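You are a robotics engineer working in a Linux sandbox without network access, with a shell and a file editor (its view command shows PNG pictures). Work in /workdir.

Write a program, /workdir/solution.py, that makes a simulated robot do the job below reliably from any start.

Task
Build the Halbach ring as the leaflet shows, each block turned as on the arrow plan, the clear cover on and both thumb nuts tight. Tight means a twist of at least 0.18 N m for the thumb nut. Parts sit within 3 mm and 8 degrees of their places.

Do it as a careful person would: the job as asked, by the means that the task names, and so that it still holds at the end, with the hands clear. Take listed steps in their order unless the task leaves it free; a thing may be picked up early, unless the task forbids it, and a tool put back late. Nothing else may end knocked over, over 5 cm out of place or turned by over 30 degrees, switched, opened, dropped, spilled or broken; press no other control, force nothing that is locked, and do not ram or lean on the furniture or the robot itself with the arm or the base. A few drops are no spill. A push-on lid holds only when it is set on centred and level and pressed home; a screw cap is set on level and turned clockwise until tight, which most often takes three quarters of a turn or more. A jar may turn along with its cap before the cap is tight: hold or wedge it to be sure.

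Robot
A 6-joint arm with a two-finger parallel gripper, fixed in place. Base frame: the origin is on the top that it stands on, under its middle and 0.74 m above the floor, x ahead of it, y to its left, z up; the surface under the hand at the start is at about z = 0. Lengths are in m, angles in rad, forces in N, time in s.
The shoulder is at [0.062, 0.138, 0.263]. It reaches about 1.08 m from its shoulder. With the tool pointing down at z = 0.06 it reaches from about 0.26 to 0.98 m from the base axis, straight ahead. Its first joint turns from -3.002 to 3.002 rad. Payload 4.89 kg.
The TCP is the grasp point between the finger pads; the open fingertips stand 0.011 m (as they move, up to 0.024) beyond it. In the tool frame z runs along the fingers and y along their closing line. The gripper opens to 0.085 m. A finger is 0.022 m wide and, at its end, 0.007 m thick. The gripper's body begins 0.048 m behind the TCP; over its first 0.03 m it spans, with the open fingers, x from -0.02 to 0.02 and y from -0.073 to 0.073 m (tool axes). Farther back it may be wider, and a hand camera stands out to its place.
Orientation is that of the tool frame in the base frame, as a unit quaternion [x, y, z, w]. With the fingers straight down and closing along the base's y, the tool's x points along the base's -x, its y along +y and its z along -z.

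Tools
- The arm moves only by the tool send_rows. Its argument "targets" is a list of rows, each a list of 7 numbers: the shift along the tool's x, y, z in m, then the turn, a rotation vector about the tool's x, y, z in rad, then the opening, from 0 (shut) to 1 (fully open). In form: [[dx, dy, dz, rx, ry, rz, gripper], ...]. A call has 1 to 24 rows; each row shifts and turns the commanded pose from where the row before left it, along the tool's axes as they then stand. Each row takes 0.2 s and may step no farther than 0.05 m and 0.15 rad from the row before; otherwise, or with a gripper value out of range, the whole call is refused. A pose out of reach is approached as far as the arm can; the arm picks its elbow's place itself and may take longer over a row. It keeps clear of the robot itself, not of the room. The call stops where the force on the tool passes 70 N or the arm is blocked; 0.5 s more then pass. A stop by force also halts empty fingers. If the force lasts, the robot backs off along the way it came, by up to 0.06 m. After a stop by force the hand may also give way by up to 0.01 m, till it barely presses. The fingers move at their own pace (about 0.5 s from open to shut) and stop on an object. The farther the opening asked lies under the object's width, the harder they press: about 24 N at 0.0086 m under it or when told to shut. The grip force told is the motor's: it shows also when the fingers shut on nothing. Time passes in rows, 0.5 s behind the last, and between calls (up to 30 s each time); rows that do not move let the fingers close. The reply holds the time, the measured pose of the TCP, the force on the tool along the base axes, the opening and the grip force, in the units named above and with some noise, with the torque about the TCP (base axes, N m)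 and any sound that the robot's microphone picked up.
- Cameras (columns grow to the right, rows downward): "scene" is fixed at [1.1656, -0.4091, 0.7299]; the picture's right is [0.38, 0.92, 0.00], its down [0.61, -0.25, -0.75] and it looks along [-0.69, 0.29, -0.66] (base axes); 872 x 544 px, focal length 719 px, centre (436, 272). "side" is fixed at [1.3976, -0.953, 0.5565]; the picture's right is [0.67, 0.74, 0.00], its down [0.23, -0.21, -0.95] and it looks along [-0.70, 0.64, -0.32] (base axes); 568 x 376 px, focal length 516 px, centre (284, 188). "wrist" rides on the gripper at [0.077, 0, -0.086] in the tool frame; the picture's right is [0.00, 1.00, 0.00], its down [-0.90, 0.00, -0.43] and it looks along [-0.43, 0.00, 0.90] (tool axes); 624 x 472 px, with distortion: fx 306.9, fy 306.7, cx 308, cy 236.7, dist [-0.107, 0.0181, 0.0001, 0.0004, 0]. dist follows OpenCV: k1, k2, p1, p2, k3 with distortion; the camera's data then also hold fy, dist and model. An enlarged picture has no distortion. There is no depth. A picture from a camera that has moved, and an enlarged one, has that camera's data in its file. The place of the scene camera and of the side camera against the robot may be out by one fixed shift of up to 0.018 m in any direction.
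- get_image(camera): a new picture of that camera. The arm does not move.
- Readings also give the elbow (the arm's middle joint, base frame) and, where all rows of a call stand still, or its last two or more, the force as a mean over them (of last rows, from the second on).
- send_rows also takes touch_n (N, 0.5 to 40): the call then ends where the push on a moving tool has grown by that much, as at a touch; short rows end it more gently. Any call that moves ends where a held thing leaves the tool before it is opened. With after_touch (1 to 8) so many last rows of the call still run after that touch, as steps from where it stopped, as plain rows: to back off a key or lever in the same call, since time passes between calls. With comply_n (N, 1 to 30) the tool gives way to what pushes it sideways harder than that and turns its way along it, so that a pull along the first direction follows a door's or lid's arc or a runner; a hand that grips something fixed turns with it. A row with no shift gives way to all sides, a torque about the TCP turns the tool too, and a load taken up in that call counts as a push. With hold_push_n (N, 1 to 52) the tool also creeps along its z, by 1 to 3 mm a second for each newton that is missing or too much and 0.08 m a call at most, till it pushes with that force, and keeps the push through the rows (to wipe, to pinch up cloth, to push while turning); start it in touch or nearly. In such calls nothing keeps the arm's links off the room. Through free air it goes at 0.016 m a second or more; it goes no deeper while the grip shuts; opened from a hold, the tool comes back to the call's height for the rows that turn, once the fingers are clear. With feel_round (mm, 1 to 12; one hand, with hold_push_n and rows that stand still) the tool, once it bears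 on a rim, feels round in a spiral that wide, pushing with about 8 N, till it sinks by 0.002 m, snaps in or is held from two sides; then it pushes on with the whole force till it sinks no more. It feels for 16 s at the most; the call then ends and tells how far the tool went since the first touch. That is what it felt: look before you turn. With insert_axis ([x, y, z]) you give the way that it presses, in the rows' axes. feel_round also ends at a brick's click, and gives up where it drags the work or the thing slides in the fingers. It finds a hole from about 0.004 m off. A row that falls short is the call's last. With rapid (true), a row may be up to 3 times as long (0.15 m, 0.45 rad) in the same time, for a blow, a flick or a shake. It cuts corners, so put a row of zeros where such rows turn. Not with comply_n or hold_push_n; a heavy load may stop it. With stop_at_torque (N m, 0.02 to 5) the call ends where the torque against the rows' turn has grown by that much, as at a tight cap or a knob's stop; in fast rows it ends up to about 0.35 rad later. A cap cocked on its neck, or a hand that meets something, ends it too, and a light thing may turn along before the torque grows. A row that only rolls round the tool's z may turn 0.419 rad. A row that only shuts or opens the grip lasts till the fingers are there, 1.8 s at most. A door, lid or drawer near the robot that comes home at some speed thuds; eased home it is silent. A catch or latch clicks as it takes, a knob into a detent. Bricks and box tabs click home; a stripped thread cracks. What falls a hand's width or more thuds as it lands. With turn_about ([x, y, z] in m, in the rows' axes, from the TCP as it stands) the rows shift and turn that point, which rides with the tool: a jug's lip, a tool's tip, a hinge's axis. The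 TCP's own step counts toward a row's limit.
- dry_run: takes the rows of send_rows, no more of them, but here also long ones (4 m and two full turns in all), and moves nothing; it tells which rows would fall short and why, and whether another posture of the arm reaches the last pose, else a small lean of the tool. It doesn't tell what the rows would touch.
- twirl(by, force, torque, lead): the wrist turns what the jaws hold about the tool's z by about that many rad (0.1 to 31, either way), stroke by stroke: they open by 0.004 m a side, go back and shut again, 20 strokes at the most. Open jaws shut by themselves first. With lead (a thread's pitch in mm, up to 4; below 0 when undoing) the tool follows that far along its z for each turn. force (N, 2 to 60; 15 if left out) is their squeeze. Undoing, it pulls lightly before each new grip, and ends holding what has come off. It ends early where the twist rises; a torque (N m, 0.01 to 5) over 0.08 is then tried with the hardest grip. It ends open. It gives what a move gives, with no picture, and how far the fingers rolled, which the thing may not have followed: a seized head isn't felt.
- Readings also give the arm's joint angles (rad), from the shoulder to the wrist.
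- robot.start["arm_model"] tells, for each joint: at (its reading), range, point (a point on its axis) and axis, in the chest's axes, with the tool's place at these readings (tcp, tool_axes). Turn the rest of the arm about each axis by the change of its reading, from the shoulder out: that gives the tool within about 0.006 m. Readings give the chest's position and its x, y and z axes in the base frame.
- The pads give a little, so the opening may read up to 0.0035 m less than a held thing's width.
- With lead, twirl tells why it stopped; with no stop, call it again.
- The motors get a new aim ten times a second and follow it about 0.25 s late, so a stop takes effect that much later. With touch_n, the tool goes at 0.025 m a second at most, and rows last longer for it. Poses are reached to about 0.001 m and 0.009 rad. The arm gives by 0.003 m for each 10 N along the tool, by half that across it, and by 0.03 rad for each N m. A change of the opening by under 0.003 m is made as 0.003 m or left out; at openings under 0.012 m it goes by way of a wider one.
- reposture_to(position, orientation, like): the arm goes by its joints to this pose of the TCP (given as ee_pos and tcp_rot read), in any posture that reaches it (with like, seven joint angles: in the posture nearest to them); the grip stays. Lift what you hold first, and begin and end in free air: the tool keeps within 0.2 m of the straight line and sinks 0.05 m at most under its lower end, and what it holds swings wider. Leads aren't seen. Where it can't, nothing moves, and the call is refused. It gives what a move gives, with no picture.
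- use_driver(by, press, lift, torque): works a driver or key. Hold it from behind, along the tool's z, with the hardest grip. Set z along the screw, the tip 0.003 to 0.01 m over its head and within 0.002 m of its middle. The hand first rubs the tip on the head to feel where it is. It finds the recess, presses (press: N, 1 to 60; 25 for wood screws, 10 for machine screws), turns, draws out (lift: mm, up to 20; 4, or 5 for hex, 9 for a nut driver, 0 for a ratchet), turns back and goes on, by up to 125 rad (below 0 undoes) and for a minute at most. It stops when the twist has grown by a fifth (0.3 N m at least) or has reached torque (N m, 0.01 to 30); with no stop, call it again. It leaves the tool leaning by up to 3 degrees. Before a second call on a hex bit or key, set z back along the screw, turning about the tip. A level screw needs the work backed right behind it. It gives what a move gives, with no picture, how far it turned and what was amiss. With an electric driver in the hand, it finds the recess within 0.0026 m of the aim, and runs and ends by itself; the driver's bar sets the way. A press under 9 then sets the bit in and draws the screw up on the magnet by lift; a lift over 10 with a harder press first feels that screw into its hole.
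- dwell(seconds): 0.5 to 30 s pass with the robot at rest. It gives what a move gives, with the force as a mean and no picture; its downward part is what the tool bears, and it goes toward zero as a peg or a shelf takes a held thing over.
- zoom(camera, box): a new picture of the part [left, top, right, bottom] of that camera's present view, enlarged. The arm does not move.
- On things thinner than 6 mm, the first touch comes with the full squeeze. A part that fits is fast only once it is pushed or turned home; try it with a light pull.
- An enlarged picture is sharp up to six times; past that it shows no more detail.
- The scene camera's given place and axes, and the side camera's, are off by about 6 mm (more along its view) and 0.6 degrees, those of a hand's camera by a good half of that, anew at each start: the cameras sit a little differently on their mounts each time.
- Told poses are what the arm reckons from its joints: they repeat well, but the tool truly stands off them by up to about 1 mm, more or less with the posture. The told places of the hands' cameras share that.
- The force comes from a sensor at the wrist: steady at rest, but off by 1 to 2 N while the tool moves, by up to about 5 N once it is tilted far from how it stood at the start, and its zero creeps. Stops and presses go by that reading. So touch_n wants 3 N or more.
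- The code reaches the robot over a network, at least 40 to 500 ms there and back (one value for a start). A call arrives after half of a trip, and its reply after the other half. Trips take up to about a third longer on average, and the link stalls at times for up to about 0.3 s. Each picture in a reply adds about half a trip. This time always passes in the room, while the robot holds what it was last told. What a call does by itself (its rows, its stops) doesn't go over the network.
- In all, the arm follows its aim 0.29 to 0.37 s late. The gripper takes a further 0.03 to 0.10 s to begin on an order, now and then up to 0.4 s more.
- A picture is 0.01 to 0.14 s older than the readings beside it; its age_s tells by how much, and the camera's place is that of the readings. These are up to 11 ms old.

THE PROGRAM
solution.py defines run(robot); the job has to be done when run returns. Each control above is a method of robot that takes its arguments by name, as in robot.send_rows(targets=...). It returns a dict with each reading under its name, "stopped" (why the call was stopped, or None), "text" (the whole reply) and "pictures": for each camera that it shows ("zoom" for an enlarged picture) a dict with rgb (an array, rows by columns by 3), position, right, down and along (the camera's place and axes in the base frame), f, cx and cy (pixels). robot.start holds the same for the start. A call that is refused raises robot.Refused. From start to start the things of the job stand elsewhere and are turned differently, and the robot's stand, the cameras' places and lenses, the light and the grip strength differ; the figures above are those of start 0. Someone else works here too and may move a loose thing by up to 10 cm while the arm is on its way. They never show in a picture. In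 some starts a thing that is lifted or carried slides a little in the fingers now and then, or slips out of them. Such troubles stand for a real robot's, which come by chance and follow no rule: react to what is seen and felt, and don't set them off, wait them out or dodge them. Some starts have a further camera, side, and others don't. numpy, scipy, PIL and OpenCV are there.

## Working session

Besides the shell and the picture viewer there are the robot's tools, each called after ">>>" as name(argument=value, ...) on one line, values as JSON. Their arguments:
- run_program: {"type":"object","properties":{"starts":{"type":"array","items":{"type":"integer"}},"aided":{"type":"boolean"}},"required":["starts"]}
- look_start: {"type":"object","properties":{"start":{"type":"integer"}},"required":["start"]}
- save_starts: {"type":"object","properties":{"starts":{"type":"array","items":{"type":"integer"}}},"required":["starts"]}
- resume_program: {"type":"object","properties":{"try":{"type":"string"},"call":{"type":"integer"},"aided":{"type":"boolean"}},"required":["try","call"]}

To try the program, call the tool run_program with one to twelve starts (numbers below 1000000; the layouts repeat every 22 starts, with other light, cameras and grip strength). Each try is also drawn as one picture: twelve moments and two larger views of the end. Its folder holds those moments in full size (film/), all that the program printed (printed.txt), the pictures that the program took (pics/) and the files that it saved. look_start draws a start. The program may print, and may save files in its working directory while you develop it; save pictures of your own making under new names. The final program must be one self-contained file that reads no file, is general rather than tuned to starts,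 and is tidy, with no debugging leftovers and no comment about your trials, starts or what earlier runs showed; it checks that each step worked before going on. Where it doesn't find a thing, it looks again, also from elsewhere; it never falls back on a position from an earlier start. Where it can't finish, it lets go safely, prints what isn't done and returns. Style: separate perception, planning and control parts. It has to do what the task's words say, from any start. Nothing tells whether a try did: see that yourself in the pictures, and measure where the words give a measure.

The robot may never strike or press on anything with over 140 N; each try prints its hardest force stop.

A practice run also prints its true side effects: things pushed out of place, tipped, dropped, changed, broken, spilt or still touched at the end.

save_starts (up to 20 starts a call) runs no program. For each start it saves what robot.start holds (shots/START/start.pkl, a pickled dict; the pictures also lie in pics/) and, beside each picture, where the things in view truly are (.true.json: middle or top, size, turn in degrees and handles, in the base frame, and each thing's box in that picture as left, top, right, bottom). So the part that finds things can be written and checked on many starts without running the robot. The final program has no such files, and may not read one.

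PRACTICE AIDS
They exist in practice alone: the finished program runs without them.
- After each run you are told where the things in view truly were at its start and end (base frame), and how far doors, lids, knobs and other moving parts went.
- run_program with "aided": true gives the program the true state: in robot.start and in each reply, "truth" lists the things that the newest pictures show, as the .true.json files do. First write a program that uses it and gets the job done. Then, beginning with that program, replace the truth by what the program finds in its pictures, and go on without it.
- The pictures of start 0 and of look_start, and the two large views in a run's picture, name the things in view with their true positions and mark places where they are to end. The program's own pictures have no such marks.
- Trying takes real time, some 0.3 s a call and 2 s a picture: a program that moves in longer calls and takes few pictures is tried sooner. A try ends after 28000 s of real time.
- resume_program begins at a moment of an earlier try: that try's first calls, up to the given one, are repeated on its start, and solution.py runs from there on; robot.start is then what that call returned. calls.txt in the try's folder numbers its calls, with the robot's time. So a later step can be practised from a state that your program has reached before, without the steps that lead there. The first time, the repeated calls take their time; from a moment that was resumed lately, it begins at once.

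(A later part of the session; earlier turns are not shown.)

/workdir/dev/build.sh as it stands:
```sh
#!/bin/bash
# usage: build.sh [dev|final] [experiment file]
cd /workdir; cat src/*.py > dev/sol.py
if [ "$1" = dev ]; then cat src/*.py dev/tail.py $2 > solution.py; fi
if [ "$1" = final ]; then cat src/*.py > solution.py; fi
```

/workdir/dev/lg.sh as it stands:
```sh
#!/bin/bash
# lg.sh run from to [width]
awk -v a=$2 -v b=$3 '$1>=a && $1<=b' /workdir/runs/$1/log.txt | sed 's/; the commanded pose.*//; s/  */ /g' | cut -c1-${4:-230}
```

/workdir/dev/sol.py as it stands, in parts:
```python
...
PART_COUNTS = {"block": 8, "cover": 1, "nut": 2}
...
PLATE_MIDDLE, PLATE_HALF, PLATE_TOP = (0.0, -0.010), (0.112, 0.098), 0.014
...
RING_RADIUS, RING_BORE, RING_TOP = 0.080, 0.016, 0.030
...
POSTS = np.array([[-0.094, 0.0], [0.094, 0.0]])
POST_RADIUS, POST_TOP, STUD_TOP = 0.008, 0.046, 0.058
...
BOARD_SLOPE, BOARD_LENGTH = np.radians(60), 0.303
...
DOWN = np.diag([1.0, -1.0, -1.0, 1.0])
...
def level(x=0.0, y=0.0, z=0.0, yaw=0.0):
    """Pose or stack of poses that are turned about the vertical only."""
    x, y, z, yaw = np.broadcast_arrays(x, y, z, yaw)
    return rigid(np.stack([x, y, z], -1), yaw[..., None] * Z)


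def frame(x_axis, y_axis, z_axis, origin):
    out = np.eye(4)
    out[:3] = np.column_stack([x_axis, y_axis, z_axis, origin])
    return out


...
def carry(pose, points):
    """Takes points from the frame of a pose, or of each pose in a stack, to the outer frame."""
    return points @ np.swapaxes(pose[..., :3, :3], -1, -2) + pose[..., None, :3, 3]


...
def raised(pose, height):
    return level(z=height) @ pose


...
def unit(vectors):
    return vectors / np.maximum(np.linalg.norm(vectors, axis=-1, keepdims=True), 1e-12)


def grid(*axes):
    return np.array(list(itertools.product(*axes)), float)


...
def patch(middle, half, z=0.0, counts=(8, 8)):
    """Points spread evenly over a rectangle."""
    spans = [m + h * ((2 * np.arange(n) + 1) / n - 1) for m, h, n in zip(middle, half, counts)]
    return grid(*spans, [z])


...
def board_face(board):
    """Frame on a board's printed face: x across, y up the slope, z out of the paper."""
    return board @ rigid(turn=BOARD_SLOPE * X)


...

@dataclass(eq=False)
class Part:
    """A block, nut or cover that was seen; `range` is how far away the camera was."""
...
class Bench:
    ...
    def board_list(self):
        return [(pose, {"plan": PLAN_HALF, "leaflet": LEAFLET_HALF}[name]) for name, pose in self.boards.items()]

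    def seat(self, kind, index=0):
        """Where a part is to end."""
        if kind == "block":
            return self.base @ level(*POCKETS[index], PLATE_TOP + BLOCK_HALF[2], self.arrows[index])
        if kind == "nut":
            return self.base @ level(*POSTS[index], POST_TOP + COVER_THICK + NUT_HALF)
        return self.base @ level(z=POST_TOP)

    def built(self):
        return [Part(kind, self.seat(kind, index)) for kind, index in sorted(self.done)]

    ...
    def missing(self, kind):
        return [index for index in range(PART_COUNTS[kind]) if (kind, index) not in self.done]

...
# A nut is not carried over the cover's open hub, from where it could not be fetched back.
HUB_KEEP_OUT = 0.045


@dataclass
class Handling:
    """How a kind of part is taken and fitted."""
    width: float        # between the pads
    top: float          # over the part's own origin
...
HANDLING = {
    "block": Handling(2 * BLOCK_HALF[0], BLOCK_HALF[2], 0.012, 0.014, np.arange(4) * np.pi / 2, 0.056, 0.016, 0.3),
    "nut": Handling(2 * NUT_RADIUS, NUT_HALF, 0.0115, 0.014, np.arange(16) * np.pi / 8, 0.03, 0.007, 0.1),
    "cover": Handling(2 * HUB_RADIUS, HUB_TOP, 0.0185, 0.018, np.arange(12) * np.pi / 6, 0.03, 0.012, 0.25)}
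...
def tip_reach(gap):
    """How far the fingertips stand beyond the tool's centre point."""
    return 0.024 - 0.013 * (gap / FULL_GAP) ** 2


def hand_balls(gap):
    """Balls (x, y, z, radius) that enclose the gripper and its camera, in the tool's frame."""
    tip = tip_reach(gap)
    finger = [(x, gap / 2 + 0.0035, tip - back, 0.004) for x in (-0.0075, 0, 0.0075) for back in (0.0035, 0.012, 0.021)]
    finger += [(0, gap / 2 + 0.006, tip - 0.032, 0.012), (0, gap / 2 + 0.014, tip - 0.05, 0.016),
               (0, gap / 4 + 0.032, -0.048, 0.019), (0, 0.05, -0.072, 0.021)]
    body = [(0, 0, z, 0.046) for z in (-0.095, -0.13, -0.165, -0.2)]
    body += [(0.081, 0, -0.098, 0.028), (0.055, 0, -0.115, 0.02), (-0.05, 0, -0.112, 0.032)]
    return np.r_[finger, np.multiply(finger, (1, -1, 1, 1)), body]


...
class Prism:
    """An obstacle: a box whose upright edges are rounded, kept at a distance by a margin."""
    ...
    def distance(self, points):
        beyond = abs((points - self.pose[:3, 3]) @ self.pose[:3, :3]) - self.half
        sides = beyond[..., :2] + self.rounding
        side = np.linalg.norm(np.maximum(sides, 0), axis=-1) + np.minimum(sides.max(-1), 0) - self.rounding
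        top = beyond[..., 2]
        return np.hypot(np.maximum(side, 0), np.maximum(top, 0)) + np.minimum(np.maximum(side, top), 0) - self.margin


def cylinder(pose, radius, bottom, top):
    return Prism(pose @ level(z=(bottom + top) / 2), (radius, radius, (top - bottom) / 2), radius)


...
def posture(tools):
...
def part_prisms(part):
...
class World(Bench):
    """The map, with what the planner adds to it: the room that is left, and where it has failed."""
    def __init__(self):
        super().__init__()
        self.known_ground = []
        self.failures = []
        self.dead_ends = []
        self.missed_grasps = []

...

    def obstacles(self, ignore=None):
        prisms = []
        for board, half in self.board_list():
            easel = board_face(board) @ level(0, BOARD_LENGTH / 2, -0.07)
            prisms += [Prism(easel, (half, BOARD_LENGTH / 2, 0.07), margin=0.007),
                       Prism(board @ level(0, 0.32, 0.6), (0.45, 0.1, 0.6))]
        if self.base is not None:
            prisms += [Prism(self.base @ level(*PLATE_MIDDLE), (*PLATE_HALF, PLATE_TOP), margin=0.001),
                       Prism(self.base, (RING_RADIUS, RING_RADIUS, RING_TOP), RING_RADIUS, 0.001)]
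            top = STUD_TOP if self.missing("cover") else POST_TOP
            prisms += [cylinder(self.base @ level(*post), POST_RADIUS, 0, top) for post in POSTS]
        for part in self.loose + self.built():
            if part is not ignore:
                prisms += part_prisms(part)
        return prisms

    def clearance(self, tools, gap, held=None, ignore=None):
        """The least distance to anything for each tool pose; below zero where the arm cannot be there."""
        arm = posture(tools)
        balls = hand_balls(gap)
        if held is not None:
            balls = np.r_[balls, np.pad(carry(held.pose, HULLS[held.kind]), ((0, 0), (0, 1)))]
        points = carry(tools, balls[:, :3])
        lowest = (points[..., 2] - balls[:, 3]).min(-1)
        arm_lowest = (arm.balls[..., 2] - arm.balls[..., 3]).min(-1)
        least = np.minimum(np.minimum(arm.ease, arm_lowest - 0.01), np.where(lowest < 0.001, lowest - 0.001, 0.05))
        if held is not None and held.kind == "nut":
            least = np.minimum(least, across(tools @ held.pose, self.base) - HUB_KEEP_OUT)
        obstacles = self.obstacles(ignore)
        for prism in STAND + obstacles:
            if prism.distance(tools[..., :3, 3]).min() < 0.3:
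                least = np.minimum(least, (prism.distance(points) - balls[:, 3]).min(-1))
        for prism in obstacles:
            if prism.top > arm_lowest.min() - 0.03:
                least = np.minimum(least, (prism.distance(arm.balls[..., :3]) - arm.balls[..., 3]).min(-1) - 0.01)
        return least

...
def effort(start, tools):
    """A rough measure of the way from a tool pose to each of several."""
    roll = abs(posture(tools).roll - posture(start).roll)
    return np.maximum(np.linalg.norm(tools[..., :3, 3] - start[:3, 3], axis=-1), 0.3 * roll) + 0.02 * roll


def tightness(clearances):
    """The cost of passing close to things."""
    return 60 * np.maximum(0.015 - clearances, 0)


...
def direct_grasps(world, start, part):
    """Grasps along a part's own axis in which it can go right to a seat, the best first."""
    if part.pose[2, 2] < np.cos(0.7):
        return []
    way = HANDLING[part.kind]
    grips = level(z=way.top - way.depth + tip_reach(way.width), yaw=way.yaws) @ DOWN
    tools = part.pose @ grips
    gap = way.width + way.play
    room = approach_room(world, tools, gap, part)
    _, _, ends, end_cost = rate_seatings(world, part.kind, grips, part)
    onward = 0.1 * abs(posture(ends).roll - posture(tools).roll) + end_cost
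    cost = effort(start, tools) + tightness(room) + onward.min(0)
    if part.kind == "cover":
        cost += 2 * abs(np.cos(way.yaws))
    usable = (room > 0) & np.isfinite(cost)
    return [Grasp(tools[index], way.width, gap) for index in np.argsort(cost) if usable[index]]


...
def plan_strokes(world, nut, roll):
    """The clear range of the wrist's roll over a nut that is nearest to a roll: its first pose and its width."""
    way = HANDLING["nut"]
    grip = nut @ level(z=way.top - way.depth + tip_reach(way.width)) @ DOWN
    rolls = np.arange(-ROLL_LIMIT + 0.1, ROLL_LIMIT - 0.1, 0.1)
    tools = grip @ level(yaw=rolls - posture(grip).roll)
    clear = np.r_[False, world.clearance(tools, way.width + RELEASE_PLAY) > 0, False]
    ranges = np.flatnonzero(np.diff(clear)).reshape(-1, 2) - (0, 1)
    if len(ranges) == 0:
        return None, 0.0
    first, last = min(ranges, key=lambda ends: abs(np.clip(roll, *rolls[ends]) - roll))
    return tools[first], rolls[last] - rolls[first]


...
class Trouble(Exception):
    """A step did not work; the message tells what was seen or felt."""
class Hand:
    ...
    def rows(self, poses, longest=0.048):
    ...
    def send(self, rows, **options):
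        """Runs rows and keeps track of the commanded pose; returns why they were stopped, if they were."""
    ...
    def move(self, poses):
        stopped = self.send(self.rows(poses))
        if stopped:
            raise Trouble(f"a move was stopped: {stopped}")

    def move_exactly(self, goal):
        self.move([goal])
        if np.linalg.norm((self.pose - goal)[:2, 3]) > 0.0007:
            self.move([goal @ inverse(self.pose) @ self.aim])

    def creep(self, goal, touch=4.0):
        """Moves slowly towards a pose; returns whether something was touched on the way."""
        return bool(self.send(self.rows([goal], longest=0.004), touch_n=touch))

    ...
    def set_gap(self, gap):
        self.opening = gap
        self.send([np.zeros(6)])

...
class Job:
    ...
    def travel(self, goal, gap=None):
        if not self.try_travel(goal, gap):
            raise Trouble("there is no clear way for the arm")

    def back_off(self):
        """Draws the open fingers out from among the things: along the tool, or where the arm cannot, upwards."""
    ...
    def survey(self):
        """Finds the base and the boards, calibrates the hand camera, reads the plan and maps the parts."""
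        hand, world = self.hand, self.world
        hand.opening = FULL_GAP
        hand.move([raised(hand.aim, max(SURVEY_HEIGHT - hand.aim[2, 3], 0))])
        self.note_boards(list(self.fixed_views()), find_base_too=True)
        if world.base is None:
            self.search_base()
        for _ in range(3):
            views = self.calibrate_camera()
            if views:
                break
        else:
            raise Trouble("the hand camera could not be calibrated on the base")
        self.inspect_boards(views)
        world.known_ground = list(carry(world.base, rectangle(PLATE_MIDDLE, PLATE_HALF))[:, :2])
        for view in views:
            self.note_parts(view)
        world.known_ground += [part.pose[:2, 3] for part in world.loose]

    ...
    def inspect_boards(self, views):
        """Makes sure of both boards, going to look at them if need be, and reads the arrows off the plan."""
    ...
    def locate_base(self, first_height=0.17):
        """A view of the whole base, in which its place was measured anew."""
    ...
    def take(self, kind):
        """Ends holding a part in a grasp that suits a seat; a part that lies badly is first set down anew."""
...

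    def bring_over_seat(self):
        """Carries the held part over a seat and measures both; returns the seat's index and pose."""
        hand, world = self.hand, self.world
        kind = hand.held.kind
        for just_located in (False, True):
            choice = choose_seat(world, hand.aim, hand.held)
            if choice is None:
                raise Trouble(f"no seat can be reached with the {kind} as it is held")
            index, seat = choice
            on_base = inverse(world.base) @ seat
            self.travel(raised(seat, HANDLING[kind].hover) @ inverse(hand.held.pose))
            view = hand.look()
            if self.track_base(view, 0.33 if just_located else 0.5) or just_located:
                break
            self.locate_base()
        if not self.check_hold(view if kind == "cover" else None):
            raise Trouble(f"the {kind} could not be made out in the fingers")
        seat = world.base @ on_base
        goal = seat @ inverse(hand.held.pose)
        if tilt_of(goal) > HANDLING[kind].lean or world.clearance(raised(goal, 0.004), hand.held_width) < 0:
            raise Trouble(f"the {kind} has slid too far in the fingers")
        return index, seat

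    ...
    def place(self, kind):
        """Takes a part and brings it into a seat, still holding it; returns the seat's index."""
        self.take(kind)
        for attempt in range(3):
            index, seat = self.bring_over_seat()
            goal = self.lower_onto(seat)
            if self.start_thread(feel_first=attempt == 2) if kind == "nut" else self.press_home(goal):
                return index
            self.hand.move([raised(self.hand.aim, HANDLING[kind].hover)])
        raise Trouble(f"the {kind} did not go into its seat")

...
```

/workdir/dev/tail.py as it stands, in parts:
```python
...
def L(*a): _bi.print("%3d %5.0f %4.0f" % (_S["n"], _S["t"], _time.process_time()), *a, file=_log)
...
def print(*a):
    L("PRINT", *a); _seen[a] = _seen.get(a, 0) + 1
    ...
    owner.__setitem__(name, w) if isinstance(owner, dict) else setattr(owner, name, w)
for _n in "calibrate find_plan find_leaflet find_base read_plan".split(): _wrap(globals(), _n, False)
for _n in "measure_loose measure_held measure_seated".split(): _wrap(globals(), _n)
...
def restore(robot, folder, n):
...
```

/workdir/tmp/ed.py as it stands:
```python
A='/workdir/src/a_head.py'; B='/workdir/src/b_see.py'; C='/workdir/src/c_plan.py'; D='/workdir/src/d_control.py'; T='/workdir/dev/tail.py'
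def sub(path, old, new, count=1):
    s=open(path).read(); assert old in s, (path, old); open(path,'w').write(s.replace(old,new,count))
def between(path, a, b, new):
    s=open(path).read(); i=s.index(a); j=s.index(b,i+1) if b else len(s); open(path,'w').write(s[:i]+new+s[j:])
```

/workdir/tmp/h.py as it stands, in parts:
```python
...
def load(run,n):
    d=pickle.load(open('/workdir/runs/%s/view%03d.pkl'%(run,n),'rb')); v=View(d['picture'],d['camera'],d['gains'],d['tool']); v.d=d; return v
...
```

```bash
cd /workdir/tmp; cat > e50.py <<'E'
from ed import *
sub(C, '''HUB_KEEP_OUT = 0.045

''', '''HUB_KEEP_OUT = 0.045

# A base that stands too near to the arm is slid away by the shut fingers in its bore, but only a little.
SEAT_EASE, SLIDE_LIMIT = 0.012, 0.04
SHUT_GAP, BORE_DEPTH, BORE_PLAY = 0.001, 0.010, 0.003

''')
sub(C, '''def hand_balls(gap):''', '''def upright_grips(kind):
    """Tool poses along a part's own axis, in the part's frame."""
    way = HANDLING[kind]
    return level(z=way.top - way.depth + tip_reach(way.width), yaw=way.yaws) @ DOWN


def hand_balls(gap):''')
sub(C, '''        self.known_ground = []
''', '''        self.base_home = None
        self.known_ground = []
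''')
between(C, '''    def obstacles(self, ignore=None):''', '''    def clearance(''', '''    def surroundings(self, ignore=None):
        """The boards, the wall behind them and the loose parts."""
        prisms = [prism for part in self.loose if part is not ignore for prism in part_prisms(part)]
        for board, half in self.board_list():
            easel = board_face(board) @ level(0, BOARD_LENGTH / 2, -0.07)
            prisms += [Prism(easel, (half, BOARD_LENGTH / 2, 0.07), margin=0.007),
                       Prism(board @ level(0, 0.32, 0.6), (0.45, 0.1, 0.6))]
        return prisms

    def obstacles(self, ignore=None):
        prisms = self.surroundings(ignore) + [prism for part in self.built() for prism in part_prisms(part)]
        if self.base is not None:
            prisms += [Prism(self.base @ level(*PLATE_MIDDLE), (*PLATE_HALF, PLATE_TOP), margin=0.001),
                       Prism(self.base, (RING_RADIUS, RING_RADIUS, RING_TOP), RING_RADIUS, 0.001)]
            top = STUD_TOP if self.missing("cover") else POST_TOP
            prisms += [cylinder(self.base @ level(*post), POST_RADIUS, 0, top) for post in POSTS]
        return prisms

''')
sub(C, '''    grips = level(z=way.top - way.depth + tip_reach(way.width), yaw=way.yaws) @ DOWN
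    tools = part.pose @ grips
''', '''    grips = upright_grips(part.kind)
    tools = part.pose @ grips
''')
sub(C, '''    way = HANDLING["nut"]
    grip = nut @ level(z=way.top - way.depth + tip_reach(way.width)) @ DOWN
''', '''    way = HANDLING["nut"]
    grip = nut @ upright_grips("nut")[0]
''')
sub(C, '''@dataclass
class Grasp:''', '''def seat_ease(world, kinds, shift=np.zeros(2)):
    """How well the arm, pointing down, reaches each open seat of some kinds with the base moved by a shift."""
    seats = [world.seat(kind, index) @ upright_grips(kind)[0] for kind in kinds for index in world.missing(kind)]
    tools = level(*shift) @ seats
    return posture(tools @ level(yaw=-posture(tools).roll)).ease


def plan_slide(world, start):
    """The tool's pose in the ring's bore and the shift that brings all seats within easy reach, or None."""
    if seat_ease(world, PART_COUNTS).min() > SEAT_EASE:
        return None
    plate = carry(world.base, patch(PLATE_MIDDLE, np.add(PLATE_HALF, 0.007), 0.003, (17, 15)))

    def cost(shift):
        room = min(prism.distance(plate + (*shift, 0)).min() for prism in world.surroundings())
        lack = max(2 * SEAT_EASE - seat_ease(world, PART_COUNTS, shift).min(), 0)
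        return np.linalg.norm(shift) + 3 * lack + max(0.025 - room, 0) + (room < 0.004)

    shifts = grid(*[np.arange(-8, 9) * SLIDE_LIMIT / 8] * 2)
    allowed = np.linalg.norm(world.base[:2, 3] + shifts - world.base_home, axis=1) <= SLIDE_LIMIT
    shift = min([np.zeros(2), *shifts[allowed]], key=cost)
    tools = world.base @ level(z=RING_TOP + 0.005 + tip_reach(SHUT_GAP), yaw=np.arange(12) * np.pi / 6) @ DOWN
    room = np.minimum(world.clearance(tools, SHUT_GAP), world.clearance(level(*shift) @ tools, SHUT_GAP))
    if np.linalg.norm(shift) < 0.007 or room.max() <= 0:
        return None
    tool = tools[np.where(room > 0, effort(start, tools) + tightness(room), np.inf).argmin()]
    return raised(tool, -0.005 - BORE_DEPTH), shift


@dataclass
class Grasp:''')
sub(D, '''        self.inspect_boards(views)
        world.known_ground''', '''        self.inspect_boards(views)
        world.base_home = world.base[:2, 3]
        world.known_ground''')
sub(D, '''    def bring_over_seat(self):''', '''    def make_room(self):
        """Slides the base away from the arm if a seat is too near to work at, and measures it anew."""
        hand, world = self.hand, self.world
        slide = plan_slide(world, hand.aim) if world.missing("cover") else None
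        if slide is None:
            return
        tool, shift = slide
        play = BORE_PLAY * unit(shift)
        self.travel(raised(tool, BORE_DEPTH + 0.03), SHUT_GAP)
        hand.move_exactly(raised(tool, BORE_DEPTH + 0.005))
        if hand.creep(tool):
            raise Trouble("the fingers did not go into the ring's bore")
        hand.creep(level(*shift + play) @ tool, touch=35.0)
        hand.move([level(*-play) @ hand.aim])
        world.base = level(*(hand.pose - tool)[:2, 3]) @ world.base
        self.back_off()
        self.locate_base()

    def bring_over_seat(self):''')
sub(D, '''        """Takes a part and brings it into a seat, still holding it; returns the seat's index."""
        self.take(kind)
''', '''        """Takes a part and brings it into a seat, still holding it; returns the seat's index."""
        self.make_room()
        if seat_ease(self.world, [kind]).max() < 0:
            raise Trouble(f"no open seat for a {kind} is within the arm's reach")
        self.take(kind)
''')
sub(T, 'for _n in "calibrate find_plan', 'for _n in "plan_slide calibrate find_plan')
E
python3 e50.py; cd ..; dev/build.sh dev; cat > tmp/q3.py <<'E'
import sys, pickle, time
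sys.path.insert(0,'/workdir/dev')
from sol import *
np.set_printoptions(suppress=True, precision=4, linewidth=200)
f=open('/workdir/runs/037_start108/states.pkl','rb')
while True:
    k,st=pickle.load(f)
    if k==32: break
w=World(); w.__dict__.update(st['world']); w.loose=[Part(**p) for p in st['world']['loose']]
w.base_home=w.base[:2,3]
print(seat_ease(w,PART_COUNTS))
t=time.time(); r=plan_slide(w,st['hand']['aim']); print(r, time.time()-t)
print(seat_ease(w,PART_COUNTS,r[1]))
w.base=level(*r[1])@w.base
print(plan_slide(w,st['hand']['aim']))
E
python3 tmp/q3.py
```

```text
[ 0.0098  0.0088  0.0449  0.082   0.082   0.082   0.082   0.047   0.0684  0.082  -0.0192]
(array([[-0.0253, -0.9997,  0.    ,  0.3769],
       [-0.9997,  0.0253,  0.    ,  0.1283],
       [ 0.    ,  0.    , -1.    ,  0.044 ],
       [ 0.    ,  0.    ,  0.    ,  1.    ]]), array([0.03 , 0.025])) 1.22064208984375
[0.0512 0.0486 0.082  0.082  0.082  0.082  0.082  0.082  0.082  0.082  0.0217]
None
```

>>> run_program(starts=[108,42,64], aided=true)

```text
start 108: the program ran to its end; ended at 669 s after 516 calls; force stops 1, the hardest at 70 N; side effects: none; picture: runs/044_start108/film.png
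truly, at the start (base frame, m): ring base middle [0.377, 0.138, 0.029], turned 179.0 degrees; arrow block middle [0.709, 0.161, 0.016], turned -54.0 degrees; arrow block middle [0.657, 0.359, 0.016], turned 166.0 degrees; arrow block middle [0.58, 0.404, 0.016], turned -65.0 degrees; arrow block middle [0.458, 0.355, 0.016], turned -51.0 degrees; arrow block middle [0.57, 0.065, 0.016], turned -62.0 degrees; arrow block middle [0.585, 0.192, 0.016], turned 105.0 degrees; arrow block middle [0.592, 0.33, 0.016], turned 156.0 degrees; arrow block middle [0.766, 0.221, 0.016], turned 131.0 degrees; clear cover middle [0.3, -0.131, 0.014], turned -45.0 degrees; thumb nut middle [0.169, 0.089, 0.008], turned 123.0 degrees; thumb nut middle [0.167, -0.27, 0.008], turned 138.0 degrees; leaflet middle [0.472, -0.315, 0.133], turned -141.0 degrees
truly, at the end (base frame, m): ring base middle [0.404, 0.155, 0.029], turned 179.0 degrees; arrow block middle [0.46, 0.144, 0.03], turned -1.0 degrees; arrow block middle [0.405, 0.2, 0.03], turned 179.0 degrees; arrow block middle [0.403, 0.089, 0.03], turned 179.0 degrees; arrow block middle [0.365, 0.184, 0.03], turned -91.0 degrees; arrow block middle [0.442, 0.104, 0.03], turned -91.0 degrees; arrow block middle [0.444, 0.183, 0.03], turned 89.0 degrees; arrow block middle [0.363, 0.106, 0.03], turned 89.0 degrees; arrow block middle [0.348, 0.146, 0.03], turned -1.0 degrees; clear cover middle [0.404, 0.145, 0.06], turned -1.0 degrees; thumb nut middle [0.498, 0.143, 0.059], turned 149.0 degrees; thumb nut middle [0.31, 0.146, 0.059], turned 25.0 degrees; arrow plan middle [0.794, 0.046, 0.133], turned -139.0 degrees
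1x the fingers closed to 0.010 m, which is not the block's width. | 2x the block has slid too far in the fingers. | 1x The ring is built and both nuts are tight.
JUDGE blocks ok 8/8 worst [1.3 0. ] cover [0.2] nuts [(0.4, 0.059), (0.7, 0.059)]

start 42: the program ran to its end; ended at 689 s after 459 calls; force stops 1, the hardest at 70 N; side effects: none; picture: runs/044_start42/film.png
truly, at the start (base frame, m): ring base middle [0.377, 0.138, 0.029], turned 179.0 degrees; arrow block middle [0.709, 0.161, 0.016], turned -54.0 degrees; arrow block middle [0.657, 0.359, 0.016], turned 166.0 degrees; arrow block middle [0.58, 0.404, 0.016], turned -65.0 degrees; arrow block middle [0.458, 0.355, 0.016], turned -51.0 degrees; arrow block middle [0.57, 0.065, 0.016], turned -62.0 degrees; arrow block middle [0.585, 0.192, 0.016], turned 105.0 degrees; arrow block middle [0.592, 0.33, 0.016], turned 156.0 degrees; arrow block middle [0.766, 0.221, 0.016], turned 131.0 degrees; clear cover middle [0.3, -0.131, 0.014], turned -45.0 degrees; thumb nut middle [0.169, 0.089, 0.008], turned 123.0 degrees; thumb nut middle [0.167, -0.27, 0.008], turned 138.0 degrees; leaflet middle [0.472, -0.315, 0.133], turned -141.0 degrees; arrow plan middle [0.794, 0.046, 0.133], turned -139.0 degrees
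truly, at the end (base frame, m): ring base middle [0.402, 0.157, 0.029], turned 179.0 degrees; arrow block middle [0.457, 0.146, 0.03], turned -1.0 degrees; arrow block middle [0.403, 0.202, 0.03], turned 179.0 degrees; arrow block middle [0.401, 0.09, 0.03], turned -180.0 degrees; arrow block middle [0.362, 0.187, 0.03], turned -91.0 degrees; arrow block middle [0.44, 0.106, 0.03], turned -91.0 degrees; arrow block middle [0.441, 0.185, 0.03], turned 89.0 degrees; arrow block middle [0.361, 0.108, 0.03], turned 89.0 degrees; arrow block middle [0.346, 0.147, 0.03], turned -1.0 degrees; clear cover middle [0.402, 0.147, 0.06], turned -1.0 degrees; thumb nut middle [0.495, 0.145, 0.059], turned 126.0 degrees; thumb nut middle [0.307, 0.148, 0.059], turned 22.0 degrees; arrow plan middle [0.794, 0.046, 0.133], turned -139.0 degrees
1x the block has slid too far in the fingers. | 1x The ring is built and both nuts are tight.
JUDGE blocks ok 8/8 worst [1.4 1. ] cover [0.2] nuts [(0.9, 0.059), (1.1, 0.059)]

start 64: the program ran to its end; ended at 642 s after 488 calls; force stops 0; side effects: none; picture: runs/044_start64/film.png
truly, at the start (base frame, m): ring base middle [0.377, 0.138, 0.029], turned 179.0 degrees; arrow block middle [0.709, 0.161, 0.016], turned -54.0 degrees; arrow block middle [0.657, 0.359, 0.016], turned 166.0 degrees; arrow block middle [0.58, 0.404, 0.016], turned -65.0 degrees; arrow block middle [0.458, 0.355, 0.016], turned -51.0 degrees; arrow block middle [0.57, 0.065, 0.016], turned -62.0 degrees; arrow block middle [0.585, 0.192, 0.016], turned 105.0 degrees; arrow block middle [0.592, 0.33, 0.016], turned 156.0 degrees; arrow block middle [0.766, 0.221, 0.016], turned 131.0 degrees; clear cover middle [0.3, -0.131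, 0.014], turned -45.0 degrees; thumb nut middle [0.169, 0.089, 0.008], turned 123.0 degrees; thumb nut middle [0.167, -0.27, 0.008], turned 138.0 degrees
truly, at the end (base frame, m): ring base middle [0.405, 0.154, 0.029], turned 179.0 degrees; arrow block middle [0.461, 0.144, 0.03], turned -1.0 degrees; arrow block middle [0.406, 0.201, 0.03], turned 179.0 degrees; arrow block middle [0.405, 0.089, 0.03], turned 179.0 degrees; arrow block middle [0.366, 0.184, 0.03], turned -91.0 degrees; arrow block middle [0.444, 0.104, 0.03], turned -91.0 degrees; arrow block middle [0.444, 0.183, 0.03], turned 89.0 degrees; arrow block middle [0.364, 0.105, 0.03], turned 89.0 degrees; arrow block middle [0.349, 0.145, 0.03], turned -1.0 degrees; clear cover middle [0.405, 0.144, 0.06], turned 0.0 degrees; thumb nut middle [0.499, 0.143, 0.059], turned 149.0 degrees; thumb nut middle [0.311, 0.145, 0.059], turned 33.0 degrees; arrow plan middle [0.794, 0.046, 0.133], turned -139.0 degrees
1x the block slipped out of the fingers. | 1x The ring is built and both nuts are tight.
JUDGE blocks ok 8/8 worst [1.5 0. ] cover [0.2] nuts [(0.7, 0.059), (0.7, 0.059)]
```

```bash
cd /workdir; for r in 044_start108 044_start42 044_start64; do echo == $r; n=$(grep -m1 "plan_slide -> (" runs/$r/log.txt | awk '{print $1}'); dev/lg.sh $r $n $((n+12)) 200 | grep -v "map\|find_" | head -16; done; for r in 044_start108 044_start42; do echo == $r; n=$(grep -m1 "passed its" runs/$r/log.txt | awk '{print $1}'); dev/lg.sh $r $((n-6)) $((n+5)) 220; done
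```

```text
== 044_start108
 31 36 5 get_image
 31 36 5 read_plan -> ([4.71 0. 1.57 3.14 4.71 0. 1.57 3.14] 0.75)
 31 36 10 > fit block
 31 36 11 plan_slide -> ([376.8 128.3 44.0 y-91.3 t180.0] [0.03 0.03])
 33 48 11 send_rows 14 [376.9 128.3 83.4] q7 -1.56 F [-0.1, -0.2, 0.4] Tz 0.01 gap 0.0 32.5 
 34 48 11 send_rows 1 [377.5 128.3 58.3] q7 -1.56 F [0.6, -0.2, 0.0] Tz 0.03 gap 0.0 31.9 
 35 50 11 send_rows 1 [376.5 128.7 59. ] q7 -1.57 F [0.4, -0.2, 0.4] Tz 0.01 gap 0.0 31.8 
 36 51 11 send_rows 4 {'touch_n': 4.0} [377.1 128.3 43.6] q7 -1.57 F [0.1, 0.1, 0.6] Tz 0.01 gap 0.0 31.8 
 37 53 11 send_rows 11 {'touch_n': 35.0} [383.9 134.6 43.6] q7 -1.55 F [0.1, -0.2, 0.1] Tz -0.01 gap 0.0 32.3 stopped in row 6: the force on the tool changed by as much as was asked; the commanded pos
 38 54 11 send_rows 1 [381.5 131.8 43.7] q7 -1.56 F [0.2, -0.5, 0.1] Tz 0.01 gap 0.0 32.3 
 40 55 11 send_rows 2 [381.3 132. 118.3] q7 -1.56 F [-0.2, -0.2, -0.3] Tz -0.01 gap 0.0 32.7 
 40 55 11 > locate_base 
 42 56 12 send_rows 2 [380.4 133.2 169.8] q7 -1.56 F [-0.3, -0.2, 0.1] Tz -0.01 gap 0.0 32.3 
 43 56 12 zoom
 43 56 12 base fit [381.3 132.0 -0.1 y178.7 t0.0] 0.84
 43 56 12 track_base -> True
== 044_start42
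 31 40 4 get_image
 31 40 4 read_plan -> ([4.71 0. 1.57 3.14 4.71 0. 1.57 3.14] 0.75)
 31 40 10 > fit block
 31 40 11 plan_slide -> ([376.8 128.4 44.0 y-90.9 t180.0] [0.03 0.03])
 33 52 11 send_rows 14 [376.9 128.4 82.9] q7 -1.57 F [0.2, 0.0, 0.5] Tz 0.0 gap 0.0 35.7 
 34 53 11 send_rows 1 [376.8 128.3 58.1] q7 -1.57 F [0.2, 0.0, 0.2] Tz 0.02 gap 0.0 35.5 
 35 55 11 send_rows 4 {'touch_n': 4.0} [377.2 128.4 43.9] q7 -1.57 F [-0.2, 0.0, 1.4] Tz 0.0 gap 0.0 35.4 
 36 58 11 send_rows 11 {'touch_n': 35.0} [395.7 143.5 44.5] q7 -1.52 F [0.0, -0.2, 0.1] Tz 0.01 gap 0.0 35.5 stopped in row 10: the force on the tool changed by as much as was asked; the commanded po 
 37 59 11 send_rows 1 [392.9 141.6 43.7] q7 -1.53 F [1.1, 0.0, 0.3] Tz 0.02 gap 0.0 35.0 
 39 60 11 send_rows 2 [392.4 141.8 118.6] q7 -1.53 F [0.5, 0.3, -0.4] Tz -0.01 gap 0.0 35.0 
 39 60 11 > locate_base 
 41 62 11 send_rows 2 [392.2 143.1 169.2] q7 -1.54 F [0.0, 0.0, -0.1] Tz 0.01 gap 0.0 35.4 
 42 62 11 zoom
 42 62 11 base fit [391.0 140.5 0.1 y179.2 t0.0] 0.80
 42 62 11 track_base -> True
 42 62 11 locate_base -> 
== 044_start64
 30 37 4 zoom
 30 37 9 > fit block
 30 37 10 plan_slide -> ([376.2 128.1 44.0 y88.9 t180.0] [0.03 0.03])
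 32 47 10 send_rows 14 [376. 128.7 84.2] q7 1.57 F [0.2, 0.0, 0.2] Tz 0.03 gap 0.0 18.3 
 33 48 10 send_rows 1 [376.8 128.5 59.3] q7 1.57 F [0.2, -0.3, 0.1] Tz 0.02 gap 0.0 18.6 
 34 49 10 send_rows 1 [375.7 127.5 59.3] q7 1.57 F [0.1, 0.0, 0.0] Tz 0.02 gap 0.0 18.1 
 35 50 10 send_rows 4 {'touch_n': 4.0} [375.8 128.5 44. ] q7 1.57 F [0.0, -0.4, 0.7] Tz 0.02 gap 0.0 18.0 
 36 52 10 send_rows 11 {'touch_n': 35.0} [384.8 136.4 44.6] q7 1.60 F [0.0, -0.2, 0.0] Tz 0.01 gap 0.0 18.5 stopped in row 6: the force on the tool changed by as much as was asked; the commanded pos 
 37 53 10 send_rows 1 [382.7 133.9 43.7] q7 1.59 F [0.4, -0.3, -0.3] Tz 0.01 gap 0.0 18.6 
 39 54 10 send_rows 2 [382.6 134. 118.8] q7 1.59 F [0.2, -0.3, -0.5] Tz -0.01 gap 0.0 18.7 
 39 54 10 > locate_base 
 41 56 10 send_rows 2 [382.1 130.4 169.8] q7 1.56 F [-0.2, 0.3, -0.5] Tz 0.02 gap 0.0 18.6 
 42 56 10 zoom
 42 56 10 base fit [381.1 133.0 -0.1 y179.1 t0.0] 0.83
 42 56 10 track_base -> True
 42 56 10 locate_base -> 
== 044_start108
172 192 24 send_rows 12 [359.3 105.5 112.7] q7 -0.08 F [0.3, -0.4, -0.4] Tz 0.01 gap 0.02 35.1 
173 192 24 zoom
173 192 24 base fit [400.6 143.3 0.0 y178.9 t0.0] 0.67
173 192 24 track_base 0.5 -> True
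174 192 24 zoom
174 192 24 measure_held block[0.0 0.0 27.3 y-0.0 t180.0] -> ([-0.5 -0.1 28.0 y0.1 t179.0] 0.7262)
174 192 24 > lower_onto [360.3 104.4 30.0 y178.9 t0.0]
175 193 24 send_rows 1 [359.4 105.1 112.2] q7 -0.08 F [-0.1, -0.3, -0.5] Tz -0.01 gap 0.02 35.7 
176 194 24 send_rows 1 [360.2 105.1 78.2] q7 -0.08 F [0.0, -0.4, -0.7] Tz 0.01 gap 0.02 35.7 
177 196 24 send_rows 6 {'touch_n': 4.0} [360.2 105. 73.3] q7 -0.08 F [1.4, -0.6, 0.6] Tz -0.01 gap 0.02 35.5 stopped in row 4: the force on the tool changed by as much as was asked; the commanded pos 
177 196 24 lower_onto -> [360.3 104.7 58.0 y179.0 t179.0]
177 196 24 > press_home [360.3 104.7 58.0 y179.0 t179.0]
178 205 24 send_rows 5 {'hold_push_n': 8, 'feel_round': 3} [360.9 103.9 55.9] q7 -0.09 F [0.3, -1.2, 2.1] Tz -0.02 gap 0.02 35.8 stopped in row 5: the force on the tool passed its limit at 70 N (the readings are from af 
178 205 24 press_home -> True
179 206 24 send_rows 1 [360.7 104.1 54.5] q7 -0.09 F [-0.4, 0.0, 0.1] Tz 0.0 gap 0.0288 0.1 
181 207 24 send_rows 2 [361.6 104. 128.7] q7 -0.09 F [0.0, -0.3, -0.3] Tz -0.01 gap 0.0288 0.0 
182 207 24 zoom
182 207 24 measure_seated block [360.3 104.4 30.0 y178.9 t0.0] [400.6 143.3 0.0 y178.9 t0.0] -> ([359.3 104.1 31.3 y179.1 t0.5] True)
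182 207 24 is_seated block 1 -> True
182 207 24 > fit block
182 207 26 plan_slide -> ([400.6 143.3 44.0 y178.9 t180.0] [0.01 0.01])
== 044_start42
 61 88 12 send_rows 2 [430.8 97.4 132.1] q7 -1.67 F [0.2, -0.4, -0.2] Tz 0.0 gap 0.0289 0.1 
 62 88 12 zoom
 62 88 12 measure_seated block [429.9 100.2 30.0 y-0.6 t0.0] [390.7 140.2 0.0 y179.4 t0.0] -> ([430.5 99.5 31.4 y-0.7 t0.5] True)
 62 88 12 is_seated block 3 -> True
 62 88 12 > fit block
 62 88 13 plan_slide -> ([390.7 140.2 44.0 y-90.6 t180.0] [0.01 0.01])
 64 92 13 send_rows 4 [390.6 140.5 83.5] q7 -1.54 F [-0.2, -0.1, 0.7] Tz 0.02 gap 0.0 35.1 
 65 93 13 send_rows 1 [390.8 140.4 58.8] q7 -1.55 F [-0.3, -0.7, 0.5] Tz 0.01 gap 0.0 35.4 
 66 94 13 send_rows 4 {'touch_n': 4.0} [390.8 140.6 44.1] q7 -1.55 F [0.0, -0.1, 0.9] Tz 0.01 gap 0.0 35.4 
 67 96 13 send_rows 7 {'touch_n': 35.0} [400.2 149.9 46.1] q7 -1.51 F [-0.3, -0.1, 0.1] Tz 0.01 gap 0.0 35.6 stopped in row 7: the force on the tool passed its limit at 70 N (the readings are from af 
 68 98 13 send_rows 1 [398.2 148. 45.9] q7 -1.51 F [0.1, 0.3, 0.3] Tz -0.01 gap 0.0 35.2 
 70 99 13 send_rows 2 [398.4 148.8 120.8] q7 -1.51 F [-0.1, 0.2, -0.1] Tz -0.01 gap 0.0 35.2 
 70 99 13 > locate_base 
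 72 101 13 send_rows 2 [397.8 150.7 170. ] q7 -1.52 F [0.1, -0.2, 0.0] Tz 0.0 gap 0.0 35.3 
```

```bash
cd /workdir; cat > dev/x_drag.py <<'E'


def experiment(robot):
    job = restore(robot, "044_start42", 35)
    hand = job.hand
    tool = hand.aim
    d = np.array([0.03, 0.022])
    for rise, depth, longest in ((0.008, 0.003, 0.004), (0.0, 0.0, 0.004), (0.008, 0.003, 0.002), (0.008, 0.003, 0.004), (0.005, 0.003, 0.004), (0.008, 0.003, 0.004)):
        L("rise", rise, longest)
        hand.creep(level(*hand.aim[:2, 3], tool[2, 3] - depth) @ level(*-tool[:3, 3]) @ tool)
        goal = level(*d, rise) @ hand.aim
        for _ in range(6):
            if not hand.send(hand.rows([goal], longest=longest), touch_n=20.0): break
        hand.move([level(*-0.003 * unit(d)) @ hand.aim])
        d = -d
    raise SystemExit
E
dev/build.sh dev dev/x_drag.py
```

```text
(no output)
```

>>> resume_program(try="044_start42", call=35)

```text
start 42: the program ran to its end; ended at 96 s after 23 calls; force stops 0; side effects: none; picture: runs/045_start42/film.png
truly, at the start (base frame, m): ring base middle [0.377, 0.138, 0.029], turned 179.0 degrees; arrow block middle [0.709, 0.161, 0.016], turned -54.0 degrees; arrow block middle [0.657, 0.359, 0.016], turned 166.0 degrees; arrow block middle [0.58, 0.404, 0.016], turned -65.0 degrees; arrow block middle [0.458, 0.355, 0.016], turned -51.0 degrees; arrow block middle [0.57, 0.065, 0.016], turned -62.0 degrees; arrow block middle [0.585, 0.192, 0.016], turned 105.0 degrees; arrow block middle [0.592, 0.33, 0.016], turned 156.0 degrees; arrow block middle [0.766, 0.221, 0.016], turned 131.0 degrees; clear cover middle [0.3, -0.131, 0.014], turned -45.0 degrees; thumb nut middle [0.169, 0.089, 0.008], turned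 123.0 degrees; thumb nut middle [0.167, -0.27, 0.008], turned 138.0 degrees; leaflet middle [0.472, -0.315, 0.133], turned -141.0 degrees; arrow plan middle [0.794, 0.046, 0.133], turned -139.0 degrees
truly, at the end (base frame, m): ring base middle [0.388, 0.146, 0.029], turned 179.0 degrees; arrow block middle [0.709, 0.161, 0.016], turned -54.0 degrees; arrow block middle [0.657, 0.359, 0.016], turned 166.0 degrees; arrow block middle [0.58, 0.404, 0.016], turned -65.0 degrees; arrow block middle [0.458, 0.355, 0.016], turned -51.0 degrees; arrow block middle [0.57, 0.065, 0.016], turned -62.0 degrees; arrow block middle [0.585, 0.192, 0.016], turned 105.0 degrees; arrow block middle [0.592, 0.33, 0.016], turned 156.0 degrees; arrow block middle [0.766, 0.221, 0.016], turned 131.0 degrees; clear cover middle [0.3, -0.131, 0.014], turned -45.0 degrees; thumb nut middle [0.169, 0.089, 0.008], turned 123.0 degrees; thumb nut middle [0.167, -0.27, 0.008], turned 138.0 degrees; arrow plan middle [0.794, 0.046, 0.133], turned -139.0 degrees; leaflet middle [0.472, -0.315, 0.133], turned -141.0 degrees
```

```bash
cd /workdir; dev/lg.sh $(ls runs | tail -1) 0 999 170
```

```text
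 35 0 1 rise 0.008 0.004
 36 56 1 send_rows 1 {'touch_n': 4.0} [377.2 128.6 40.8] q7 -1.57 F [0.5, -0.1, 0.8] Tz 0.02 gap 0.0 35.5 
 37 58 1 send_rows 10 {'touch_n': 20.0} [388.4 136.6 43.4] q7 -1.54 F [0.2, 0.0, -0.1] Tz 0.01 gap 0.0 35.5 stopped in row 7: the force on the tool changed by as much as 
 38 60 1 send_rows 6 {'touch_n': 20.0} [393.1 139.5 44.9] q7 -1.53 F [0.0, -0.2, 0.1] Tz 0.0 gap 0.0 35.5 stopped in row 5: the force on the tool changed by as much as wa
 39 62 1 send_rows 5 {'touch_n': 20.0} [397.1 142.1 46.5] q7 -1.53 F [-0.1, -0.1, 0.1] Tz 0.01 gap 0.0 35.2 stopped in row 5: the force on the tool changed by as much as 
 40 63 1 send_rows 4 {'touch_n': 20.0} [398.5 144.6 47.4] q7 -1.52 F [0.2, 0.0, 0.4] Tz -0.01 gap 0.0 34.9 stopped in row 4: the force on the tool changed by as much as w
 41 65 1 send_rows 3 {'touch_n': 20.0} [405.1 146.9 48.7] q7 -1.51 F [-6.8, -11.3, 2.0] Tz 0.01 gap 0.0 34.3 
 42 66 1 send_rows 1 [404.9 146.8 48.7] q7 -1.52 F [1.2, -4.7, 0.3] Tz -0.02 gap 0.0 34.0 
 42 66 1 rise 0.0 0.004
 43 67 1 send_rows 2 {'touch_n': 4.0} [404.9 146.8 48.6] q7 -1.51 F [-1.1, -3.7, 0.8] Tz 0.01 gap 0.0 33.4 stopped in row 2: the force on the tool changed by as much as w
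 44 70 1 send_rows 10 {'touch_n': 20.0} [379.1 129.3 48.5] q7 -1.58 F [0.0, 0.1, 0.2] Tz -0.01 gap 0.0 35.3 stopped in row 10: the force on the tool changed by as much as
 45 72 1 send_rows 2 {'touch_n': 20.0} [376.6 127.3 49. ] q7 -1.57 F [7.2, 7.2, 0.9] Tz 0.0 gap 0.0 34.9 
 46 73 1 send_rows 1 [376.8 127.4 48.9] q7 -1.57 F [1.2, 4.7, 2.8] Tz -0.01 gap 0.0 34.1 
 46 73 1 rise 0.008 0.002
 47 74 1 send_rows 2 {'touch_n': 4.0} [376.8 127.5 48.3] q7 -1.57 F [0.1, 0.9, 0.7] Tz -0.01 gap 0.0 34.2 stopped in row 2: the force on the tool changed by as much as wa
 48 79 1 send_rows 20 {'touch_n': 20.0} [407. 148.1 55.9] q7 -1.51 F [-0.1, -0.2, 0.1] Tz -0.01 gap 0.0 35.8 
 49 80 1 send_rows 1 [405. 146.6 56.1] q7 -1.51 F [0.1, 0.1, 0.1] Tz -0.01 gap 0.0 35.5 
 49 80 1 rise 0.008 0.004
 50 81 1 send_rows 4 {'touch_n': 4.0} [404.8 146.6 54.3] q7 -1.51 F [-0.2, -0.2, 1.0] Tz 0.0 gap 0.0 35.0 stopped in row 3: the force on the tool changed by as much as wa
 51 84 1 send_rows 10 {'touch_n': 20.0} [374.8 125.3 62. ] q7 -1.58 F [0.5, -0.1, 0.1] Tz -0.01 gap 0.0 35.3 
 52 85 1 send_rows 1 [377. 126.7 61.9] q7 -1.58 F [0.0, -0.1, 0.3] Tz 0.0 gap 0.0 35.2 
 52 85 1 rise 0.005 0.004
 53 87 1 send_rows 6 {'touch_n': 4.0} [376.8 126.9 54.1] q7 -1.58 F [-0.1, -0.1, 1.5] Tz 0.0 gap 0.0 35.7 stopped in row 5: the force on the tool changed by as much as wa
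 54 90 1 send_rows 10 {'touch_n': 20.0} [406.9 148.3 59.5] q7 -1.51 F [-0.4, -0.4, 0.0] Tz -0.01 gap 0.0 35.6 
 55 91 1 send_rows 1 [405.1 146.6 59.3] q7 -1.51 F [0.4, -0.1, 0.3] Tz -0.01 gap 0.0 35.2 
 55 91 1 rise 0.008 0.004
 56 92 1 send_rows 5 {'touch_n': 4.0} [404.7 146.5 54. ] q7 -1.51 F [-0.4, -0.1, 0.6] Tz 0.01 gap 0.0 35.2 stopped in row 4: the force on the tool changed by as much as w
 57 95 1 send_rows 10 {'touch_n': 20.0} [375.3 123.9 62.2] q7 -1.58 F [0.4, 0.3, 0.2] Tz 0.0 gap 0.0 35.2 
 58 96 1 send_rows 1 [377.7 125.7 61.9] q7 -1.58 F [0.1, 0.1, 0.3] Tz 0.0 gap 0.0 35.5 
 58 96 1 exit
```

```bash
cd /workdir; cat > dev/x_drag.py <<'E'


def experiment(robot):
    job = restore(robot, "044_start42", 35)
    hand = job.hand
    tool = hand.aim
    d = np.array([0.03, 0.022])
    for rise, gap, longest in ((0.0, 0.001, 0.0016), (0.0, 0.001, 0.0016), (0.0, 0.012, 0.0016), (0.0, 0.012, 0.0016), (0.0, 0.012, 0.004), (0.0, 0.012, 0.004)):
        L("rise", rise, gap, longest)
        if gap != hand.opening: hand.set_gap(gap)
        goal = level(*hand.aim[:2, 3] + d, tool[2, 3]) @ level(*-tool[:3, 3]) @ tool
        for _ in range(6):
            if not hand.send(hand.rows([goal], longest=longest), touch_n=18.0): break
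        hand.move([level(*-0.003 * unit(d)) @ hand.aim])
        d = -d
    raise SystemExit
E
dev/build.sh dev dev/x_drag.py
```

```text
(no output)
```

>>> resume_program(try="044_start42", call=35)

```text
start 42: the program ran to its end; ended at 140 s after 42 calls; force stops 0; side effects: ring base is still touched; picture: runs/046_start42/film.png
truly, at the start (base frame, m): ring base middle [0.377, 0.138, 0.029], turned 179.0 degrees; arrow block middle [0.709, 0.161, 0.016], turned -54.0 degrees; arrow block middle [0.657, 0.359, 0.016], turned 166.0 degrees; arrow block middle [0.58, 0.404, 0.016], turned -65.0 degrees; arrow block middle [0.458, 0.355, 0.016], turned -51.0 degrees; arrow block middle [0.57, 0.065, 0.016], turned -62.0 degrees; arrow block middle [0.585, 0.192, 0.016], turned 105.0 degrees; arrow block middle [0.592, 0.33, 0.016], turned 156.0 degrees; arrow block middle [0.766, 0.221, 0.016], turned 131.0 degrees; clear cover middle [0.3, -0.131, 0.014], turned -45.0 degrees; thumb nut middle [0.169, 0.089, 0.008], turned 123.0 degrees; thumb nut middle [0.167, -0.27, 0.008], turned 138.0 degrees; leaflet middle [0.472, -0.315, 0.133], turned -141.0 degrees; arrow plan middle [0.794, 0.046, 0.133], turned -139.0 degrees
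truly, at the end (base frame, m): ring base middle [0.359, 0.122, 0.029], turned 178.0 degrees; arrow block middle [0.709, 0.161, 0.016], turned -54.0 degrees; arrow block middle [0.657, 0.359, 0.016], turned 166.0 degrees; arrow block middle [0.58, 0.404, 0.016], turned -65.0 degrees; arrow block middle [0.458, 0.355, 0.016], turned -51.0 degrees; arrow block middle [0.57, 0.065, 0.016], turned -62.0 degrees; arrow block middle [0.585, 0.192, 0.016], turned 105.0 degrees; arrow block middle [0.592, 0.33, 0.016], turned 156.0 degrees; arrow block middle [0.766, 0.221, 0.016], turned 131.0 degrees; clear cover middle [0.3, -0.131, 0.014], turned -45.0 degrees; thumb nut middle [0.169, 0.089, 0.008], turned 123.0 degrees; thumb nut middle [0.167, -0.27, 0.008], turned 138.0 degrees; leaflet middle [0.472, -0.315, 0.133], turned -141.0 degrees; arrow plan middle [0.794, 0.046, 0.133], turned -139.0 degrees
```

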